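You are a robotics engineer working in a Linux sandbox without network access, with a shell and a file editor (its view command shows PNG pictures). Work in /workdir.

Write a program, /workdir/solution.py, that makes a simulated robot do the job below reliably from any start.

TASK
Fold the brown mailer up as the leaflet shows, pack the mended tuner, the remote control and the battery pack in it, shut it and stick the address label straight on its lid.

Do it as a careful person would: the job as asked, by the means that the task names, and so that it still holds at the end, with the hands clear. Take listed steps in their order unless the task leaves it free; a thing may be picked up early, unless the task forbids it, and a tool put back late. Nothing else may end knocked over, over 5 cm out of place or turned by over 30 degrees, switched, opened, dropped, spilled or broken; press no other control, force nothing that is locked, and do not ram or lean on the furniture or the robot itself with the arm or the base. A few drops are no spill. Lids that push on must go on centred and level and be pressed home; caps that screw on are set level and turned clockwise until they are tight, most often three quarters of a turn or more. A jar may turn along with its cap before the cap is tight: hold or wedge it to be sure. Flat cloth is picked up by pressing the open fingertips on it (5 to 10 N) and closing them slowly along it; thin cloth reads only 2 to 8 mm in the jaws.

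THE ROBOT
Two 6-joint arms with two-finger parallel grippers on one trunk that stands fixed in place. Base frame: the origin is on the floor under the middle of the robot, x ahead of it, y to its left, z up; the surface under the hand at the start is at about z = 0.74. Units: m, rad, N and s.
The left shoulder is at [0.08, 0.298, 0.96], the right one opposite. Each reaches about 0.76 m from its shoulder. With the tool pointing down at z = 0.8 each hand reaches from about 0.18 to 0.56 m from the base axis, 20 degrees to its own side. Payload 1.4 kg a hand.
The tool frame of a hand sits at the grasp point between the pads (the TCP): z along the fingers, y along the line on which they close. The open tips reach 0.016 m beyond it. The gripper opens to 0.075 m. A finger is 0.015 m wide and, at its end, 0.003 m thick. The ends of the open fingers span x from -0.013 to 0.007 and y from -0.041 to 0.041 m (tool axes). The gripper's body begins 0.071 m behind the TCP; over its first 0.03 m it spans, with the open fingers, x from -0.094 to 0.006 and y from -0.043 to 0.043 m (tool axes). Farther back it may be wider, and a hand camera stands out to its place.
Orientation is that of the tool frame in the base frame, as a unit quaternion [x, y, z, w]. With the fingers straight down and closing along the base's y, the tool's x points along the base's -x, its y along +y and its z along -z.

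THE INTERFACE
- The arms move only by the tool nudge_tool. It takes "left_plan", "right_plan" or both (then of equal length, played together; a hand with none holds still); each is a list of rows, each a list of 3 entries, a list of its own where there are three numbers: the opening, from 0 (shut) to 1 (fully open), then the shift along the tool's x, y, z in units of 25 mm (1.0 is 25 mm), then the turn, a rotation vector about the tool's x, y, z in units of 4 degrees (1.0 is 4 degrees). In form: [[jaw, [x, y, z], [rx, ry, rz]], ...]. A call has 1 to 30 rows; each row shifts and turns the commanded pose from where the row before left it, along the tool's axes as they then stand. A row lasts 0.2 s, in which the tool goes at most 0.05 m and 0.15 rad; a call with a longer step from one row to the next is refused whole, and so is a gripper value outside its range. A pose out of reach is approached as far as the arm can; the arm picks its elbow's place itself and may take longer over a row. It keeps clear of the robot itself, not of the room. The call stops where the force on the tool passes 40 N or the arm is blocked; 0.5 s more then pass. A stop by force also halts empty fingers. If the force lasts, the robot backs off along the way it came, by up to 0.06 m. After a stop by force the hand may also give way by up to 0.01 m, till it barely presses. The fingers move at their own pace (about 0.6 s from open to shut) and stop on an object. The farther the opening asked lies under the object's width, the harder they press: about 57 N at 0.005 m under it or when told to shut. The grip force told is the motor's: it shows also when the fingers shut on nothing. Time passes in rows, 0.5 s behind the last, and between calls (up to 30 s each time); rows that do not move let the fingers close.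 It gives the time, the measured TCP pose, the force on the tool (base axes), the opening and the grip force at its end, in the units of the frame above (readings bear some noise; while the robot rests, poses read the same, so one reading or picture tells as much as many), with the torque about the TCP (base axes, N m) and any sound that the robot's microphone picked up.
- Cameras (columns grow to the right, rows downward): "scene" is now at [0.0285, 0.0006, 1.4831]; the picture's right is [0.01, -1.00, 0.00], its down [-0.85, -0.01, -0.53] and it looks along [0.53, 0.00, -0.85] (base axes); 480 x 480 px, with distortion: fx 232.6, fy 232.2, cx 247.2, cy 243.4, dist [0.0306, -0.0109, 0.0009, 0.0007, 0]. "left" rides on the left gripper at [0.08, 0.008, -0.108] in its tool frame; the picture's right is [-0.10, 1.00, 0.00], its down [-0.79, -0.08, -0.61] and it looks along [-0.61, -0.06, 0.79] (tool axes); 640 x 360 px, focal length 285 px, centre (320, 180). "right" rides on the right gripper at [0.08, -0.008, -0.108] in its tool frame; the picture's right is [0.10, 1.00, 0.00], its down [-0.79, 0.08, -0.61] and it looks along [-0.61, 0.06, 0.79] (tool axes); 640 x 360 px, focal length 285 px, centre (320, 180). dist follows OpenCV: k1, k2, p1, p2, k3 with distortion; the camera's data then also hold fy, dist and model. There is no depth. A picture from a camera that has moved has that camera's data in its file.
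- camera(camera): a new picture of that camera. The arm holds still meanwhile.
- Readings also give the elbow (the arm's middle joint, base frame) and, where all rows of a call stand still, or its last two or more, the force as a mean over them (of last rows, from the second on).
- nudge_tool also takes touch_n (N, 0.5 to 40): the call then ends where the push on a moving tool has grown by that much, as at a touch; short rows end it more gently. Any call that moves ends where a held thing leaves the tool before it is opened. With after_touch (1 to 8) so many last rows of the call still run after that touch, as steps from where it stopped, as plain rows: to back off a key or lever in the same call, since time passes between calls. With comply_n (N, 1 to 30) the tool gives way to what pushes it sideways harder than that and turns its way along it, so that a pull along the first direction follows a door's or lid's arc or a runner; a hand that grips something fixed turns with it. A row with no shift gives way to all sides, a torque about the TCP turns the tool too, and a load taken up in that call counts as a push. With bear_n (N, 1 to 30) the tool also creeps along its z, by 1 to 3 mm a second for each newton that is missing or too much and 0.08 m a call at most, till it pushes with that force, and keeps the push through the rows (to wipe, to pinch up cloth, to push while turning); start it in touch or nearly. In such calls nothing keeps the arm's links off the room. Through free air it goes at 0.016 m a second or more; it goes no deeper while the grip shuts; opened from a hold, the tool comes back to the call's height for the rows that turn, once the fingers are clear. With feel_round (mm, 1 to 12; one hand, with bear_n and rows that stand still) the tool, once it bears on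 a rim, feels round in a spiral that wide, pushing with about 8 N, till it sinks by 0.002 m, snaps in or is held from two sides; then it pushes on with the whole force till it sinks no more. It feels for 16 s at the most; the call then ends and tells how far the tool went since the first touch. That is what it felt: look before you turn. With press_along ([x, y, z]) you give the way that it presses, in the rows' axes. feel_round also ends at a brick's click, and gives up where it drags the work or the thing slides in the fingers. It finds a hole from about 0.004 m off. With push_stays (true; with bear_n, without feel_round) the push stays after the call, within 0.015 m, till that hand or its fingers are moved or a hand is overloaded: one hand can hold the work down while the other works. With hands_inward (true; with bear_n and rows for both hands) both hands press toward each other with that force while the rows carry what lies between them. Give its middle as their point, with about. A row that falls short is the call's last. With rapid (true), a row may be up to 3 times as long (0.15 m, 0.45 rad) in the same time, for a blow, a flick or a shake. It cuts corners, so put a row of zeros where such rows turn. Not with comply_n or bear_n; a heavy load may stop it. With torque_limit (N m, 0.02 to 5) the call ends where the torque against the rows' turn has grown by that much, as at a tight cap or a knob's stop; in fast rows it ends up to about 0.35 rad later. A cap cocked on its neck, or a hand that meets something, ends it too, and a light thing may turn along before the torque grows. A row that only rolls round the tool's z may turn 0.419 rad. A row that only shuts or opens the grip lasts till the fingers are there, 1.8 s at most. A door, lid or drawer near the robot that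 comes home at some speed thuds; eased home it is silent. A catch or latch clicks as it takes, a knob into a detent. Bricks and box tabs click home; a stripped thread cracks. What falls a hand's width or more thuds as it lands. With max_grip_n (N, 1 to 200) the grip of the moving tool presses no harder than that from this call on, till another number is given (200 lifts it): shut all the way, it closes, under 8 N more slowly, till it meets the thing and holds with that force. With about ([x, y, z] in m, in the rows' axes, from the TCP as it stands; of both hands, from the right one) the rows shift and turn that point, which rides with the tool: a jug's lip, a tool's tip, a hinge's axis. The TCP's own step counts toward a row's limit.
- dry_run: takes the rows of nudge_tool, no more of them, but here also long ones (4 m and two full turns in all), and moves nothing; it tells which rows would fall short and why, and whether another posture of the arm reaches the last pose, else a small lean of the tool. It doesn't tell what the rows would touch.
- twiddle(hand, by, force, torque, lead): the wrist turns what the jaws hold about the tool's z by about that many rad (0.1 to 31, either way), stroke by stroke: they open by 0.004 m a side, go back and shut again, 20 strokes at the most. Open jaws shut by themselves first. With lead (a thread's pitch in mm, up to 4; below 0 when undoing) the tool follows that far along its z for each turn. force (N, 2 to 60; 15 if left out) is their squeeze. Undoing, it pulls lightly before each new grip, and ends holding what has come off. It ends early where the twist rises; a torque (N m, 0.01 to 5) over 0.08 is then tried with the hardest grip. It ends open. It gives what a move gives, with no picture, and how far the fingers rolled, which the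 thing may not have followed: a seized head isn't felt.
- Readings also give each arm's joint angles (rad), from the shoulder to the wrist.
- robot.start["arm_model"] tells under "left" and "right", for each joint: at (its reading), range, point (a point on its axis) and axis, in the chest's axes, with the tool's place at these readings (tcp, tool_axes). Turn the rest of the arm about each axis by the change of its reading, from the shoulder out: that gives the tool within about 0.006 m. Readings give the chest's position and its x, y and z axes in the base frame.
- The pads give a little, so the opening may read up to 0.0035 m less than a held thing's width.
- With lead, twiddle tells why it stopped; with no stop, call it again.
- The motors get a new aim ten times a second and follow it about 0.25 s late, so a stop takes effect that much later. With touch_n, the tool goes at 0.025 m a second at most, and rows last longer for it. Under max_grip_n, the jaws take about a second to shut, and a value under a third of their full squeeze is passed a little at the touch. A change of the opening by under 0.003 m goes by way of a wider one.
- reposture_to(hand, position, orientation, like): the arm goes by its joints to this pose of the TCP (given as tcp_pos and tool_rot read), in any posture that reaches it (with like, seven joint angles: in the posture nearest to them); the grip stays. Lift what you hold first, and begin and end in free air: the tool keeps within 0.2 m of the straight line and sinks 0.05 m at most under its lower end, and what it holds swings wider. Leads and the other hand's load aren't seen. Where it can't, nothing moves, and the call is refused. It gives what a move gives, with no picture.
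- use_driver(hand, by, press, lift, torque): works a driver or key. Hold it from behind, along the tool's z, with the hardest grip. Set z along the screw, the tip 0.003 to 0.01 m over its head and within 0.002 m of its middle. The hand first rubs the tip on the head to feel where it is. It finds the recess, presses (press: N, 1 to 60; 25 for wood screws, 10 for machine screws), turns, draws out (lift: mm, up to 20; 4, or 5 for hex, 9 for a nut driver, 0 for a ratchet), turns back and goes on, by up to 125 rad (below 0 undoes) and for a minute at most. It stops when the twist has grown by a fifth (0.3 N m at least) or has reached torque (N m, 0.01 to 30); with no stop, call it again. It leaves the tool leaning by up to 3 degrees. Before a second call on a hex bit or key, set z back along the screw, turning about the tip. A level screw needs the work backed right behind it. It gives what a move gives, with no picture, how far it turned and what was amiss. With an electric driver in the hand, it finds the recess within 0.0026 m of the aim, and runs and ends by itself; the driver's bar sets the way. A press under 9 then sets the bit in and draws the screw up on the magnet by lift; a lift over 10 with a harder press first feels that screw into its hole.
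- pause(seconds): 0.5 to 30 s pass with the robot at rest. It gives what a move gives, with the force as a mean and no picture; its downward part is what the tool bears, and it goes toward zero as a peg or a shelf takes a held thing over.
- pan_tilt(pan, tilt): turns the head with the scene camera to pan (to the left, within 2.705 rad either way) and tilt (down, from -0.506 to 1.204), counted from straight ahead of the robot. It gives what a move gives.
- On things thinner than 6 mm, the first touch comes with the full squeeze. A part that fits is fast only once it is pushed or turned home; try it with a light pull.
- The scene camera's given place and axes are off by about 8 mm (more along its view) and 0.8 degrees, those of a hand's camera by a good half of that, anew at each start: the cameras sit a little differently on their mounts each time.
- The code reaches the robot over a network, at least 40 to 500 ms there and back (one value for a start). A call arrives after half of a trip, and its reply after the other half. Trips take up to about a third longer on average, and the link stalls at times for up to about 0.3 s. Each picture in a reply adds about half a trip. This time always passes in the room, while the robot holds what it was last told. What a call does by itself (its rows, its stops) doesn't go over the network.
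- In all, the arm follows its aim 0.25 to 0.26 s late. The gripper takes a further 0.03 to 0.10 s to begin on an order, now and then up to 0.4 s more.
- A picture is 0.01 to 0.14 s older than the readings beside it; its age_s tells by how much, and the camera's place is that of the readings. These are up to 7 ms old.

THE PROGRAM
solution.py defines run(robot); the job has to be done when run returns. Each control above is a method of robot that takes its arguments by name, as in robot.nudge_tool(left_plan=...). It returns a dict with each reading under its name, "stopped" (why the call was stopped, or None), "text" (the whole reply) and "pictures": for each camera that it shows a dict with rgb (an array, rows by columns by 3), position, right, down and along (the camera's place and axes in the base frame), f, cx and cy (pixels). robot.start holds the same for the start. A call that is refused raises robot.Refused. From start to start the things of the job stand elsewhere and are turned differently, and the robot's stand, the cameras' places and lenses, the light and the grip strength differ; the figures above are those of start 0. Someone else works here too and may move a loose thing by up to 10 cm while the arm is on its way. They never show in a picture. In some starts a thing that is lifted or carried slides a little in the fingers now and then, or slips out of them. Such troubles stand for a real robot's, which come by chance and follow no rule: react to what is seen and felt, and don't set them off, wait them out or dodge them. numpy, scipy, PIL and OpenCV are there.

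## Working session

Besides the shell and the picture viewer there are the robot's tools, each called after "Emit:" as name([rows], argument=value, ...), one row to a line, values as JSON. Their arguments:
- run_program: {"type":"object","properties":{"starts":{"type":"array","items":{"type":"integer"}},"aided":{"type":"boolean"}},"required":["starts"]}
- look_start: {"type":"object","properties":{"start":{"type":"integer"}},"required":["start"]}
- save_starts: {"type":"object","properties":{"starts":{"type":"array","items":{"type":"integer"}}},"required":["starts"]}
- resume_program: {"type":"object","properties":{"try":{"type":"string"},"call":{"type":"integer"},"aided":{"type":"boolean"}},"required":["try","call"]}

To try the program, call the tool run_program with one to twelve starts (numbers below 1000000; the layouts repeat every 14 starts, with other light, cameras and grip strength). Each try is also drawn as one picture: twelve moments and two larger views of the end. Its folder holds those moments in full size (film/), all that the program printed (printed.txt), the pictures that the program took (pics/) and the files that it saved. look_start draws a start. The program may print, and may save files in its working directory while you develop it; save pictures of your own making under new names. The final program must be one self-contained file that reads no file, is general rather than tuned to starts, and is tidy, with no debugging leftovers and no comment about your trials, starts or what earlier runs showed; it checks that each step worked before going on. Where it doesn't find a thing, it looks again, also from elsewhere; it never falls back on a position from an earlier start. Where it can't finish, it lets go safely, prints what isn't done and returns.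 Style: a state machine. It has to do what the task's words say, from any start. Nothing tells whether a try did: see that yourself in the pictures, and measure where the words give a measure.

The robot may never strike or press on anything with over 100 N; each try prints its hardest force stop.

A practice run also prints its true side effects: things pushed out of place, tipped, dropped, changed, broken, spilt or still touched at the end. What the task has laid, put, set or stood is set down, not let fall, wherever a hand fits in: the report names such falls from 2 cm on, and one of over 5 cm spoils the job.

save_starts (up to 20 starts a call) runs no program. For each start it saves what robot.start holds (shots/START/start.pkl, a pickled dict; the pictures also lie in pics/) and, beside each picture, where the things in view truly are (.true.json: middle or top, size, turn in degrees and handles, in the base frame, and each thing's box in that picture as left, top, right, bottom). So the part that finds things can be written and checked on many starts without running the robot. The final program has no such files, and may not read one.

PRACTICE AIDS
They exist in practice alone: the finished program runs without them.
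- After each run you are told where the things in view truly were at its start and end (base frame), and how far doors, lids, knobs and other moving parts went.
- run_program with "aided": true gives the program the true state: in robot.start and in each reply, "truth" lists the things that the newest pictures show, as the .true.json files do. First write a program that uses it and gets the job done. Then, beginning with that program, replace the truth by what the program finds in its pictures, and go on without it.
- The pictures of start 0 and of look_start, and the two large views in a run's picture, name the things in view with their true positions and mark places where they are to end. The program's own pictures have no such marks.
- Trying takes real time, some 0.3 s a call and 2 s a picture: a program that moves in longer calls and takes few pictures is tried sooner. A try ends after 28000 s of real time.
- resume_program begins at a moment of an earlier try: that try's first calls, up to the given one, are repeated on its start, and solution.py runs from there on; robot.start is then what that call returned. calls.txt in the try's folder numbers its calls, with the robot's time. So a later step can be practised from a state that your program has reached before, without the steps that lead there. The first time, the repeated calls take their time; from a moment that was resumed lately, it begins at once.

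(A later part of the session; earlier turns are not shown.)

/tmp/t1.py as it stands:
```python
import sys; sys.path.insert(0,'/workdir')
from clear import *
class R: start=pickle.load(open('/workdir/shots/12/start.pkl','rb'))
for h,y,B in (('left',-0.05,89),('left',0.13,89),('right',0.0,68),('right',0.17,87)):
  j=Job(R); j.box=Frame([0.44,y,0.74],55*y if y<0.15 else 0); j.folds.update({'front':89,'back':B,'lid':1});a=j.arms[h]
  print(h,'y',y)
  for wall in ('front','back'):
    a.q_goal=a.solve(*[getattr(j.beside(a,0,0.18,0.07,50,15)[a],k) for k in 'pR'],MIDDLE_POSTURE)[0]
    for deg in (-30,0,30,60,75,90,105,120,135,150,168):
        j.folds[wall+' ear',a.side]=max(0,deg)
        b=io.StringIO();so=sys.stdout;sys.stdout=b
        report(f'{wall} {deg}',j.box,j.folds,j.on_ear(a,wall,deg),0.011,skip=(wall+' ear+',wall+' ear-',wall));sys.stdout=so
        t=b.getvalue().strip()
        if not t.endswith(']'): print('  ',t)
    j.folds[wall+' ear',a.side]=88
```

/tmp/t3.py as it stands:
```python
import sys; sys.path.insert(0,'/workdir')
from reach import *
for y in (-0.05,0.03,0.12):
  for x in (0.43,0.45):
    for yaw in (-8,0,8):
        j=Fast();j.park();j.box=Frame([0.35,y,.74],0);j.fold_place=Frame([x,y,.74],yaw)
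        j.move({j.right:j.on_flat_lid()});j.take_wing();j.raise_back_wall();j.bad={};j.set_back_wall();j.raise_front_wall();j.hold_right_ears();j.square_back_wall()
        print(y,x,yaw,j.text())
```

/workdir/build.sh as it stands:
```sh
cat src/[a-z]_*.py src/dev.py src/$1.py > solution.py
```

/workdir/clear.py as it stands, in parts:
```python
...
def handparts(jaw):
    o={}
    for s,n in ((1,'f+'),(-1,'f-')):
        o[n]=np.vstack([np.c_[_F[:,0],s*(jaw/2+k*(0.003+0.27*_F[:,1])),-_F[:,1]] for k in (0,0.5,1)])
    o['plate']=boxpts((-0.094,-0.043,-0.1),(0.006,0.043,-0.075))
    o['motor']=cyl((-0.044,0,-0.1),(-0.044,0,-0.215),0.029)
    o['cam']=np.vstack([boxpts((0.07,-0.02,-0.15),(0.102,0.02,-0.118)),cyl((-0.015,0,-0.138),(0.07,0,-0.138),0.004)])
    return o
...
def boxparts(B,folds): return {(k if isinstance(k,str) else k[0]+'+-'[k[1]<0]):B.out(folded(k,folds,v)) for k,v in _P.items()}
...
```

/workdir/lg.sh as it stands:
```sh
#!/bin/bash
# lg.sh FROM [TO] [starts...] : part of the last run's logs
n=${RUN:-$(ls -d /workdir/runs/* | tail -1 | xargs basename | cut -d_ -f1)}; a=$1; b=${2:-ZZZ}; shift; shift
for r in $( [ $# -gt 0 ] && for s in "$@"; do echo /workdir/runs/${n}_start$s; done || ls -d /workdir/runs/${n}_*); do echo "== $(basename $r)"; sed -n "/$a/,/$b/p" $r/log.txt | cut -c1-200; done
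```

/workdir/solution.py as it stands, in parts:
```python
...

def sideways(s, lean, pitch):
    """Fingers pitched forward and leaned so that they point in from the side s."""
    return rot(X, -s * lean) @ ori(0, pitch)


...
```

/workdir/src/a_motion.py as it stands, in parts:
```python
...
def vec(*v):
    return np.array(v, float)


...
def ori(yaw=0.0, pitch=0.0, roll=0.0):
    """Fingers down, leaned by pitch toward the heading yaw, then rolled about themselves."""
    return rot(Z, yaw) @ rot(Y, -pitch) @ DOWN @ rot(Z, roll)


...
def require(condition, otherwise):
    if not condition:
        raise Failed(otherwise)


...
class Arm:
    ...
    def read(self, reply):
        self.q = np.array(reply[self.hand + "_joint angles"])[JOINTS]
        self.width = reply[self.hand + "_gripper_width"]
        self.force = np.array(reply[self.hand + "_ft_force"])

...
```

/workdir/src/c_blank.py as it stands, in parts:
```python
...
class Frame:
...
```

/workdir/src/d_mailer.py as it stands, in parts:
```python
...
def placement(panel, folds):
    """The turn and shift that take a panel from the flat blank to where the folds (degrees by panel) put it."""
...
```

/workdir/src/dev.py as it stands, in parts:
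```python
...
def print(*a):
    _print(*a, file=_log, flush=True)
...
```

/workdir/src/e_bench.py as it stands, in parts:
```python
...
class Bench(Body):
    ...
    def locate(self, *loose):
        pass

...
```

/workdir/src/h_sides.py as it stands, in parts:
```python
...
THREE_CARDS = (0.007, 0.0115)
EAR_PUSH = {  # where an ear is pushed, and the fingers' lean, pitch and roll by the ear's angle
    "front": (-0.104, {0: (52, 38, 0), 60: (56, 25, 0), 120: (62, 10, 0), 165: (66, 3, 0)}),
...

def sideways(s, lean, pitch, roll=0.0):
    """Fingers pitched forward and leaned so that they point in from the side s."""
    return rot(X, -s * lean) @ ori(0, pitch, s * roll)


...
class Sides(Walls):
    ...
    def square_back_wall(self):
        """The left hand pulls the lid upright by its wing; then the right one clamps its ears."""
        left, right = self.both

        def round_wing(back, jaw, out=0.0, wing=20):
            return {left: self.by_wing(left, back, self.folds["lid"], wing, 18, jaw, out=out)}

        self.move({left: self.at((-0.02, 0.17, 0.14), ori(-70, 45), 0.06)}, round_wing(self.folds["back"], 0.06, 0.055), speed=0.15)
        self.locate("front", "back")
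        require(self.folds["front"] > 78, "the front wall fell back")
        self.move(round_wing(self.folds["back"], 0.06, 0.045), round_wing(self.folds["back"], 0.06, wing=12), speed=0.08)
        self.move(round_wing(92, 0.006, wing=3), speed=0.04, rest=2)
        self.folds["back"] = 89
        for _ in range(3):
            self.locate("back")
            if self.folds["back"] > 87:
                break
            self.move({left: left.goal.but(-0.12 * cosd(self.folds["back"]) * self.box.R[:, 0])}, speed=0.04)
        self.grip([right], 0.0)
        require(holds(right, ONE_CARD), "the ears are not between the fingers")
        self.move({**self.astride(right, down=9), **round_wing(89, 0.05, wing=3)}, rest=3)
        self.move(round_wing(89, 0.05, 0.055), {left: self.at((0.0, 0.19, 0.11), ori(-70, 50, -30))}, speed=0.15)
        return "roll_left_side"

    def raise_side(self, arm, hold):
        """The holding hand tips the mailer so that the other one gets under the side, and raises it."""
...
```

```bash
cd /workdir && cat > /tmp/t2.py <<'E'
import sys; sys.path.insert(0,'/workdir')
from clear import *
B=Frame([0,0,0],0);H={k:v[::3] for k,v in handparts(0).items()}
s=1
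for deg in (30,60,75,90,105,120,135,150,170):
    folds={'front':89,'back':89,'lid':1,('front ear',1):88,('back ear',1):deg}
    P=boxparts(B,folds);T=cKDTree(np.vstack([P[k] for k in ('front','front ear+','wing+','lid','tuck')]));T2=cKDTree(P['back'])
    turn,shift=placement(('back ear',1),folds);p=turn@vec(0.092,0.1445,-0.005)+shift
    res=[]
    for lean in range(10,66,5):
        for pitch in range(0,50,5):
            for roll in range(0,100,10):
                R=sideways(1,lean,pitch,roll);A={k:p+v@R.T for k,v in H.items()};allp=np.vstack(list(A.values()))
                d=T.query(allp,distance_upper_bound=0.02)[0].min()
                tb=min(A[k][:,2].min() for k in('plate','cam','motor'))-0.012
                f=np.vstack([A['f+'],A['f-']]);loc=(f-shift)@turn;m=(loc[:,0]<0.134)&(loc[:,1]<0.161)&(loc[:,1]>0.1)
                pen=loc[m,2].max()
                db=T2.query(allp[np.linalg.norm(allp-p,axis=1)>0.03],distance_upper_bound=0.02)[0].min()+0.008
                res.append((round(min(d,tb,db,0.016)*1000-max(0,pen*1000-2)),lean,pitch,roll))
    res.sort(reverse=True);best=res[0][0]
    by={}
    for r in res:
        if r[0]>=min(best-2,13): by.setdefault(r[3],[]).append(r[1:3])
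    print(deg,best,' | '.join(f'r{k}: l{min(a for a,b in v)}-{max(a for a,b in v)} p{min(b for a,b in v)}-{max(b for a,b in v)} ({np.mean(v,0).round().astype(int)})' for k,v in sorted(by.items()) if k%20==0 or k==90))
E
time python3 /tmp/t2.py
```

```text
30 16 r0: l45-60 p0-30 ([53 13]) | r20: l50-65 p0-20 ([57  7])
60 16 r0: l35-60 p0-45 ([52 22]) | r20: l60-65 p0-15 ([62  5])
75 16 r0: l30-60 p0-45 ([51 26]) | r20: l35-35 p40-40 ([35 40]) | r90: l45-45 p15-15 ([45 15])
90 16 r0: l55-60 p0-35 ([58 20]) | r90: l45-50 p10-10 ([48 10])
105 11 r0: l60-65 p0-25 ([63 13]) | r90: l40-50 p5-10 ([46  8])
120 10 r0: l65-65 p10-25 ([65 18]) | r90: l40-50 p10-10 ([45 10])
135 10 r40: l20-20 p40-40 ([20 40]) | r60: l20-25 p35-35 ([22 35]) | r80: l10-15 p30-30 ([12 30]) | r90: l10-10 p20-30 ([10 25])
150 16 r80: l10-25 p30-35 ([19 33]) | r90: l10-20 p25-35 ([15 30])
170 16 r80: l10-30 p40-45 ([20 42]) | r90: l10-25 p30-45 ([18 38])
real	0m26.285s
user	0m26.324s
sys	0m0.076s
```

```bash
cd /workdir && grep -n "def on_ear" -A 28 solution.py | cut -c1-220; RUN=080 bash lg.sh "## roll_left_side" "raise_side" 6
```

```text
894:    def on_ear(self, arm, wall, deg, load=1.0, radius=0.044):
895-        s = arm.side
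896-        turn, shift = placement((wall + " ear", s), {wall: self.folds[wall], (wall + " ear", s): deg})
897-        if wall == "front":
898-            u, R = -0.104, ori(-s * np.interp(deg, (90, 165), (80, 100)), np.interp(deg, (40, 110), (30, 48)))
899-        else:
900-            u, R = 0.09, sideways(s, np.interp(deg, (60, 90, 150), (55, 48, 42)), np.interp(deg, (20, 60, 90, 150), (15, 25, 42, 50)))
901-        return {arm: self.at(turn @ vec(u, s * (0.1005 + radius), -0.005) + shift, R, 0.0, load * crease_moment(deg, 0.067) / radius * turn[:, 2])}
902-
903-    def fold_ears(self, arm):
904-        """Each ear on the hand's side that is not yet square to its wall is folded flat against it, and springs back to square."""
905-        s = arm.side
906-        for wall in ("front", "back") * 2:
907-            ear = (wall + " ear", s)
908-            now = self.folds.get(ear, 0)
909-            if now > 80:
910-                continue
911-            self.move(self.beside(arm, 0.0, 0.18, 0.07, 50, 15), self.on_ear(arm, wall, now - 15, 0, 0.085), self.on_ear(arm, wall, now - 30, 0, 0.075), speed=0.15)
912-            self.locate("back")
913-            self.move(self.on_ear(arm, wall, now - 30, 0))
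914-            self.move(*[self.on_ear(arm, wall, deg) for deg in (0, 30, 60, 90, 115, 135, 150, 165, 175) if deg > now - 5], speed=0.06)
915-            self.move(*[self.on_ear(arm, wall, deg, load) for deg, load in ((150, 0.6), (120, 0.3), (90, 0), (55, 0))])
916-            self.folds[ear] = 88
917-            self.locate(ear)
918-        self.move(self.beside(arm, 0.0, 0.18, 0.08, 45, 15))
919-        require(min(self.folds["front ear", s], self.folds["back ear", s]) > 68, "an ear does not stay folded")
920-
921-    def hold_right_ears(self):
922-        """The right hand folds its ears in and takes both between its fingers, which holds the two walls up."""
== 080_start6
## roll_left_side call 173 t 296
#174 fold_ears+8: (438,56)y-7  | le(-3,-1,-1)F(4,1,-2)
#178 fold_ears+10: (438,56)y-7  | le(0,0,-1)F(-4,0,0)
   !! the left forearm leant on something, up to 6 N
#179 fold_ears+11: (438,56)y-7 lfe=168 | le(3,8,2)F(4,3,-1)
   !! the left forearm leant on something, up to 5 N
#180 fold_ears+12: (438,56)y-7 lfe=87 | le(-3,0,-4)F(4,1,-2)
#184 fold_ears+8: (437,57)y-7  | le(1,-1,-2)F(-6,-2,2)
#188 fold_ears+10: (437,57)y-7  | le(1,-1,-2)F(7,3,-2)
#189 fold_ears+11: (437,57)y-7 lfe=102 lbe=172 lw=6 | le(1,3,-1)F(-5,1,3)
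#190 fold_ears+12: (428,62)y-2 lfe=75 rfe=92 lbe=90 rbe=91 lw=4 | le(-1,1,-4)F(-3,-1,2)
#194 fold_ears+15: (428,62)y-2  | le(-4,-1,2)F(4,1,-1)
#195 raise_side+8: (428,62)y-2 Lid=-0 | le(-1,0,-3)F(1,-1,-3)
```

```bash
cd /workdir && sed -e "s/('front ear',1):88,('back ear',1):deg/('back ear',1):88,('front ear',1):deg/; s/('front','front ear+'/('back','back ear+'/; s/T2=cKDTree(P\['back'\])/T2=cKDTree(P['front'])/; s/placement(('back ear',1)/placement(('front ear',1)/; s/vec(0.092,/vec(-0.104,/; s/(loc\[:,0\]<0.134)/(loc[:,0]>-0.134)/; s/range(0,50,5)/range(-20,45,5)/; s/range(0,100,10)/range(-20,100,20)/; s/range(10,66,5)/range(10,71,5)/" /tmp/t2.py > /tmp/t3.py; time python3 /tmp/t3.py
```

```text
30 16 r-20: l10-60 p5-40 ([38 26]) | r0: l10-70 p0-40 ([46 26]) | r20: l10-70 p0-40 ([43 25]) | r40: l10-60 p5-40 ([36 28]) | r60: l10-50 p15-40 ([32 30]) | r80: l10-50 p0-40 ([33 25])
60 16 r-20: l10-60 p-20-40 ([37 20]) | r0: l10-70 p-15-40 ([44 22]) | r20: l10-70 p-10-40 ([44 20]) | r40: l20-60 p0-40 ([40 22]) | r60: l25-55 p5-40 ([39 23]) | r80: l25-55 p-10-40 ([40 19])
75 16 r-20: l10-60 p-10-40 ([38 23]) | r0: l10-70 p-10-40 ([43 23]) | r20: l15-70 p0-40 ([42 24]) | r40: l25-60 p5-40 ([41 25]) | r60: l30-55 p10-40 ([40 24]) | r80: l30-55 p-10-40 ([43 15])
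90 16 r-20: l10-60 p-5-40 ([38 26]) | r0: l10-70 p-5-40 ([43 26]) | r20: l10-70 p5-40 ([39 26]) | r40: l25-60 p10-40 ([40 27]) | r60: l35-55 p10-40 ([42 23]) | r80: l35-55 p-5-35 ([44 11])
105 16 r-20: l15-60 p15-40 ([40 30]) | r0: l15-70 p15-40 ([45 30]) | r20: l15-65 p15-40 ([41 28]) | r40: l20-55 p20-40 ([38 27]) | r60: l30-55 p10-35 ([41 20]) | r80: l35-55 p-5-30 ([45  9])
120 16 r-20: l15-60 p20-40 ([40 30]) | r0: l20-70 p20-40 ([48 29]) | r20: l20-60 p20-30 ([40 26]) | r40: l20-55 p20-30 ([37 23]) | r60: l25-55 p10-30 ([41 17]) | r80: l30-55 p-10-25 ([44  5])
135 16 r-20: l15-60 p15-35 ([41 22]) | r0: l20-70 p10-30 ([46 22]) | r20: l25-65 p15-25 ([45 20]) | r40: l25-55 p15-20 ([41 17]) | r60: l20-55 p5-15 ([38 10]) | r80: l25-55 p-15-15 ([41 -2])
150 16 r-20: l10-60 p10-20 ([36 14]) | r0: l15-70 p5-20 ([42 13]) | r20: l35-60 p10-15 ([46 13]) | r40: l25-55 p10-10 ([40 10]) | r60: l10-55 p0-10 ([32  3]) | r80: l10-55 p-15-5 ([35 -6])
170 16 r-20: l10-25 p0-0 ([17  0]) | r0: l10-30 p-5-5 ([18 -1]) | r20: l30-45 p0-0 ([38  0]) | r60: l10-55 p-10--10 ([ 32 -10]) | r80: l10-50 p-20--5 ([ 29 -12])
real	0m19.002s
user	0m18.311s
sys	0m0.112s
```

```bash
cd /workdir && sed -e "s/('front ear',1):88/('front ear',1):0/" /tmp/t2.py > /tmp/t3.py; time python3 /tmp/t3.py;  sed -e "s/('front ear',1):88/('front ear',1):88/; s/'back':89/'back':66/" /tmp/t2.py > /tmp/t3.py; python3 /tmp/t3.py
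```

```text
30 16 r0: l45-60 p0-30 ([53 13]) | r20: l50-65 p0-20 ([57  7])
60 16 r0: l35-60 p0-45 ([52 22]) | r20: l60-65 p0-15 ([62  5])
75 16 r0: l15-60 p0-45 ([48 28]) | r20: l20-35 p40-45 ([27 43]) | r90: l45-45 p15-15 ([45 15])
90 16 r0: l10-60 p0-45 ([41 34]) | r20: l15-25 p45-45 ([20 45]) | r80: l40-45 p20-25 ([43 22]) | r90: l40-50 p10-25 ([44 16])
105 16 r0: l10-60 p25-45 ([34 40]) | r20: l15-25 p45-45 ([20 45]) | r40: l30-30 p40-40 ([30 40]) | r80: l35-45 p20-25 ([39 22]) | r90: l35-50 p10-20 ([41 14])
120 16 r0: l10-55 p40-45 ([31 44]) | r20: l15-25 p45-45 ([20 45]) | r40: l25-30 p40-40 ([28 40]) | r80: l30-45 p20-25 ([38 23]) | r90: l30-50 p10-25 ([39 17])
135 16 r0: l10-40 p45-45 ([25 45]) | r20: l15-25 p45-45 ([20 45]) | r80: l25-45 p25-30 ([34 27]) | r90: l25-45 p15-30 ([36 22])
150 16 r80: l10-40 p30-35 ([24 32]) | r90: l10-45 p20-35 ([28 27])
170 16 r80: l10-20 p40-45 ([14 41]) | r90: l10-45 p30-45 ([25 36])
30 16 r0: l50-65 p0-20 ([58  9]) | r20: l55-65 p0-20 ([60  9]) | r40: l50-50 p20-20 ([50 20])
60 16 r0: l25-65 p0-45 ([51 27]) | r20: l25-65 p5-45 ([45 27]) | r40: l35-55 p15-35 ([45 25]) | r60: l50-50 p15-20 ([50 18]) | r80: l50-50 p0-0 ([50  0]) | r90: l50-55 p0-10 ([52  3])
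75 16 r0: l10-65 p0-45 ([41 31]) | r20: l20-65 p15-45 ([40 30]) | r40: l30-55 p15-45 ([42 27]) | r60: l40-55 p10-35 ([47 20]) | r80: l45-55 p0-25 ([49 11]) | r90: l40-55 p0-30 ([49 11])
90 16 r0: l10-65 p10-45 ([39 32]) | r20: l15-65 p15-45 ([39 29]) | r40: l30-55 p15-40 ([40 28]) | r60: l35-55 p5-40 ([43 21]) | r80: l35-55 p0-40 ([44 17]) | r90: l35-55 p0-40 ([44 18])
105 16 r0: l10-65 p15-45 ([39 31]) | r20: l10-65 p20-45 ([35 30]) | r40: l20-55 p15-35 ([36 26]) | r60: l25-55 p5-30 ([40 19]) | r80: l25-55 p0-30 ([40 15]) | r90: l25-55 p0-30 ([41 15])
120 16 r0: l10-65 p20-40 ([35 30]) | r20: l10-65 p20-45 ([31 32]) | r40: l10-50 p20-45 ([29 31]) | r60: l10-55 p10-45 ([29 24]) | r80: l10-55 p0-40 ([35 15]) | r90: l10-55 p0-30 ([36 14])
135 16 r0: l10-65 p25-45 ([32 33]) | r20: l10-55 p25-45 ([27 34]) | r40: l10-50 p20-45 ([26 32]) | r60: l10-50 p10-45 ([28 27]) | r80: l10-50 p0-40 ([28 17]) | r90: l10-55 p0-40 ([29 14])
150 16 r0: l10-65 p30-45 ([26 37]) | r20: l10-50 p30-45 ([26 37]) | r40: l10-45 p25-45 ([25 34]) | r60: l10-50 p15-45 ([27 29]) | r80: l10-50 p0-45 ([26 21]) | r90: l10-50 p0-45 ([24 18])
170 16 r40: l10-40 p30-45 ([26 34]) | r60: l10-45 p25-45 ([24 34]) | r80: l10-50 p10-45 ([26 27]) | r90: l10-50 p10-45 ([23 26])
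real	0m19.988s
user	0m19.963s
sys	0m0.140s
```

```bash
cd /workdir && cat > /tmp/t2.py <<'E'
import sys; sys.path.insert(0,'/workdir')
from clear import *
B=Frame([0,0,0],0);H=handparts(0)
for u0 in (0.092,0.104):
 for deg in (60,90,105,120,135,150,165):
    folds={'front':89,'back':89,'lid':1,('front ear',1):88,('back ear',1):deg}
    P=boxparts(B,folds);T=cKDTree(np.vstack([P[k] for k in ('front','front ear+')]));T3=cKDTree(P['wing+']);T2=cKDTree(P['back'])
    turn,shift=placement(('back ear',1),folds);r=np.interp(deg,(60,90,135,165),(0.044,0.034,0.034,0.044));p=turn@vec(u0,0.1005+r,-0.006)+shift
    s=f'{deg}: '
    for lean,pitch in ((62,10),(62,20),(62,30),(70,20),(70,30),(70,36)):
                R=sideways(1,lean,pitch,0);A={k:p+v@R.T for k,v in H.items()};allp=np.vstack(list(A.values()))
                d=T.query(allp)[0].min();dw=T3.query(allp)[0].min()
                tb=min(A[k][:,2].min() for k in('plate','cam','motor'))
                f=np.vstack([A['f+'],A['f-']]);loc=(f-shift)@turn;m=(loc[:,0]<0.134)&(loc[:,1]<0.161)&(loc[:,1]>0.1)
                s+=f'| {lean},{pitch}: f{d*1e3:.0f} w{dw*1e3:.0f} t{tb*1e3:.0f} p{loc[m,2].max()*1e3:.0f} '
    print(s)
E
python3 /tmp/t2.py
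```

```text
60: | 62,10: f37 w34 t26 p-1 | 62,20: f37 w38 t24 p-0 | 62,30: f37 w45 t21 p0 | 70,20: f37 w52 t13 p-1 | 70,30: f37 w58 t11 p-0 | 70,36: f37 w63 t9 p0 
90: | 62,10: f29 w19 t26 p-4 | 62,20: f27 w22 t24 p-3 | 62,30: f24 w27 t21 p-2 | 70,20: f28 w36 t13 p-3 | 70,30: f25 w41 t11 p-2 | 70,36: f23 w46 t9 p-2 
105: | 62,10: f26 w12 t26 p-4 | 62,20: f23 w15 t24 p-4 | 62,30: f18 w20 t21 p-3 | 70,20: f23 w29 t13 p-5 | 70,30: f19 w35 t11 p-4 | 70,36: f17 w40 t9 p-3 
120: | 62,10: f26 w6 t26 p-3 | 62,20: f20 w8 t24 p-4 | 62,30: f14 w13 t21 p-5 | 70,20: f21 w22 t13 p-4 | 70,30: f16 w28 t11 p-5 | 70,36: f12 w33 t9 p-5 
135: | 62,10: f28 w1 t26 p-2 | 62,20: f21 w3 t24 p-2 | 62,30: f13 w6 t21 p-3 | 70,20: f22 w16 t13 p-3 | 70,30: f14 w21 t11 p-4 | 70,36: f10 w26 t9 p-4 
150: | 62,10: f29 w1 t26 p5 | 62,20: f20 w1 t24 p-1 | 62,30: f11 w2 t21 p-2 | 70,20: f21 w7 t13 p-2 | 70,30: f12 w12 t11 p-2 | 70,36: f7 w17 t9 p-3 
165: | 62,10: f35 w1 t26 p20 | 62,20: f24 w0 t24 p9 | 62,30: f13 w1 t21 p-1 | 70,20: f24 w1 t13 p7 | 70,30: f13 w4 t11 p-2 | 70,36: f6 w7 t9 p-2 
60: | 62,10: f37 w27 t38 p-1 | 62,20: f37 w33 t36 p-0 | 62,30: f37 w41 t33 p0 | 70,20: f37 w46 t25 p-1 | 70,30: f37 w53 t23 p-0 | 70,36: f37 w55 t21 p0 
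90: | 62,10: f29 w11 t38 p-4 | 62,20: f27 w14 t36 p-3 | 62,30: f24 w23 t33 p-2 | 70,20: f28 w28 t25 p-3 | 70,30: f25 w35 t23 p-2 | 70,36: f23 w41 t21 p-2 
105: | 62,10: f26 w4 t38 p-4 | 62,20: f23 w7 t36 p-4 | 62,30: f19 w15 t33 p-3 | 70,20: f24 w21 t25 p-5 | 70,30: f20 w28 t23 p-4 | 70,36: f17 w34 t21 p-3 
120: | 62,10: f26 w2 t38 p-3 | 62,20: f22 w1 t36 p-4 | 62,30: f16 w6 t33 p-5 | 70,20: f22 w15 t25 p-4 | 70,30: f17 w20 t23 p-5 | 70,36: f13 w26 t21 p-5 
135: | 62,10: f29 w1 t38 p-2 | 62,20: f23 w2 t36 p-2 | 62,30: f16 w3 t33 p-3 | 70,20: f23 w8 t25 p-3 | 70,30: f16 w14 t23 p-4 | 70,36: f12 w18 t21 p-4 
150: | 62,10: f30 w1 t38 p5 | 62,20: f22 w2 t36 p-1 | 62,30: f14 w1 t33 p-2 | 70,20: f23 w1 t25 p-2 | 70,30: f14 w5 t23 p-2 | 70,36: f9 w9 t21 p-3 
165: | 62,10: f36 w1 t38 p17 | 62,20: f26 w0 t36 p7 | 62,30: f16 w1 t33 p-1 | 70,20: f26 w1 t25 p7 | 70,30: f15 w1 t23 p-2 | 70,36: f8 w3 t21 p-2 
```

```bash
cd /workdir && python3 - <<'E'
import re
s=open('src/h_sides.py').read()
a=s.index('EAR_PUSH'); b=s.index('def sideways')
s=s[:a]+'''EAR_PUSH = {  # where an ear is pushed, and the fingers' lean and pitch by the ear's angle
    "front": (-0.104, {0: (52, 24), 60: (56, 22), 120: (62, 12), 165: (66, 3)}),
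    "back": (0.095, {20: (56, 15), 90: (63, 20), 135: (67, 26), 165: (67, 31)})}


'''+s[b:]
s=s.replace('def sideways(s, lean, pitch, roll=0.0):','def sideways(s, lean, pitch):').replace('ori(0, pitch, s * roll)','ori(0, pitch)').replace('load=1.0, radius=0.044','load=1.0, radius=0.041')
open('src/h_sides.py','w').write(s)
E
python3 /tmp/t1.py 2>&1 | cut -c1-200
```

```text
left y -0.05
   back 105 | l q[ 13  52 116 -40  41  49] plate/table:24
   back 120 | l q[ 14  53 117 -46  43  53] plate/table:21
   back 135 | l q[ 15  54 117 -52  45  57] plate/wing+:8 plate/table:19
   back 150 | l q[ 17  55 116 -54  48  59] plate/wing+:3 plate/table:18
   back 168 | l q[ 18  56 115 -56  51  61] plate/wing+:1 plate/table:17
left y 0.13
   front -30 | l q[-22  24 150 -14  37   7] cam@193,836
   back 105 | l q[-15  46 123 -22  29  26] plate/table:24
   back 120 | l q[-13  47 126 -33  29  33] plate/table:21
   back 135 | l q[-12  48 128 -43  31  40] plate/wing+:8 plate/table:19
   back 150 | l q[-10  49 129 -50  33  45] plate/wing+:3 plate/table:18
   back 168 | l q[ -9  51 128 -55  36  49] plate/wing+:1 plate/table:17
right y 0.0
   back -30 | r q[ 1 60 84  8 37 23] plate/table:24
   back 168 | r q[ 11  54 118 -56  47  59] plate/wing-:5 cam/front:9 f+/wing-:9 cam/front ear-:10 plate/table:20
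right y 0.17
   back 120 | r q[ 30  57 108 -49  59  65] plate/table:23
   back 135 | r q[ 31  59 106 -52  61  68] plate/wing-:8 plate/table:20
   back 150 | r q[ 32  60 105 -53  65  69] plate/wing-:3 plate/table:19
   back 168 | r q[ 33  61 103 -53  68  69] plate/wing-:1 plate/table:18
```

```bash
cd /workdir && python3 - <<'E'
s=open('src/h_sides.py').read()
s=s.replace('''ori(-70, 50, -30))}, speed=0.15)
        return "roll_left_side"''','''ori(-70, 50, -30))}, speed=0.15)
        self.locate("front", "back")
        require(min(self.folds["front"], self.folds["back"]) > 80, "the ears do not hold the walls up")
        return "roll_left_side"''')
open('src/h_sides.py','w').write(s)
E
bash build.sh exp60 && (python3 mock.py 9 > /tmp/m9.txt 2>&1 & python3 mock.py 12 > /tmp/m12.txt 2>&1; wait; cat /tmp/m9.txt /tmp/m12.txt)
```

```text
time 323 calls 130
#46 raise_back_wall+9 <- miss left 4 [ -14   29  104   59   32 -112]; miss left 4 [ -14   29  104   59   32 -112]
#47 raise_back_wall+11 <- miss left 3 [ -13   38   91   73   33 -112]
#60 set_back_wall+20 <- miss left 9 [ -17   13  162  -29   27 -112]
#61 set_back_wall+21 <- miss left 8 [ -14   38   90   65   31 -103]
#64 set_back_wall+25 <- miss left 5 [-13   9 116  48  51 -79]
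#69 raise_front_wall+16 <- miss right 10 [ 29  62  24  64  44 -50]
#72 raise_front_wall+19 <- miss left 2 [ 28  22 169 -64  78 -64]; miss right 7 [ 18  59  59  38  22 -59]
#73 raise_front_wall+20 <- miss left 5 [ 27  22 169 -62  78 -65]
time 324 calls 130
#55 set_back_wall+15 <- room 6 cam feeder r 3/3
#56 set_back_wall+17 <- room 8 cam feeder r 1/6
#92 fold_ear+7 <- room 1 cam feeder r 7/9
```

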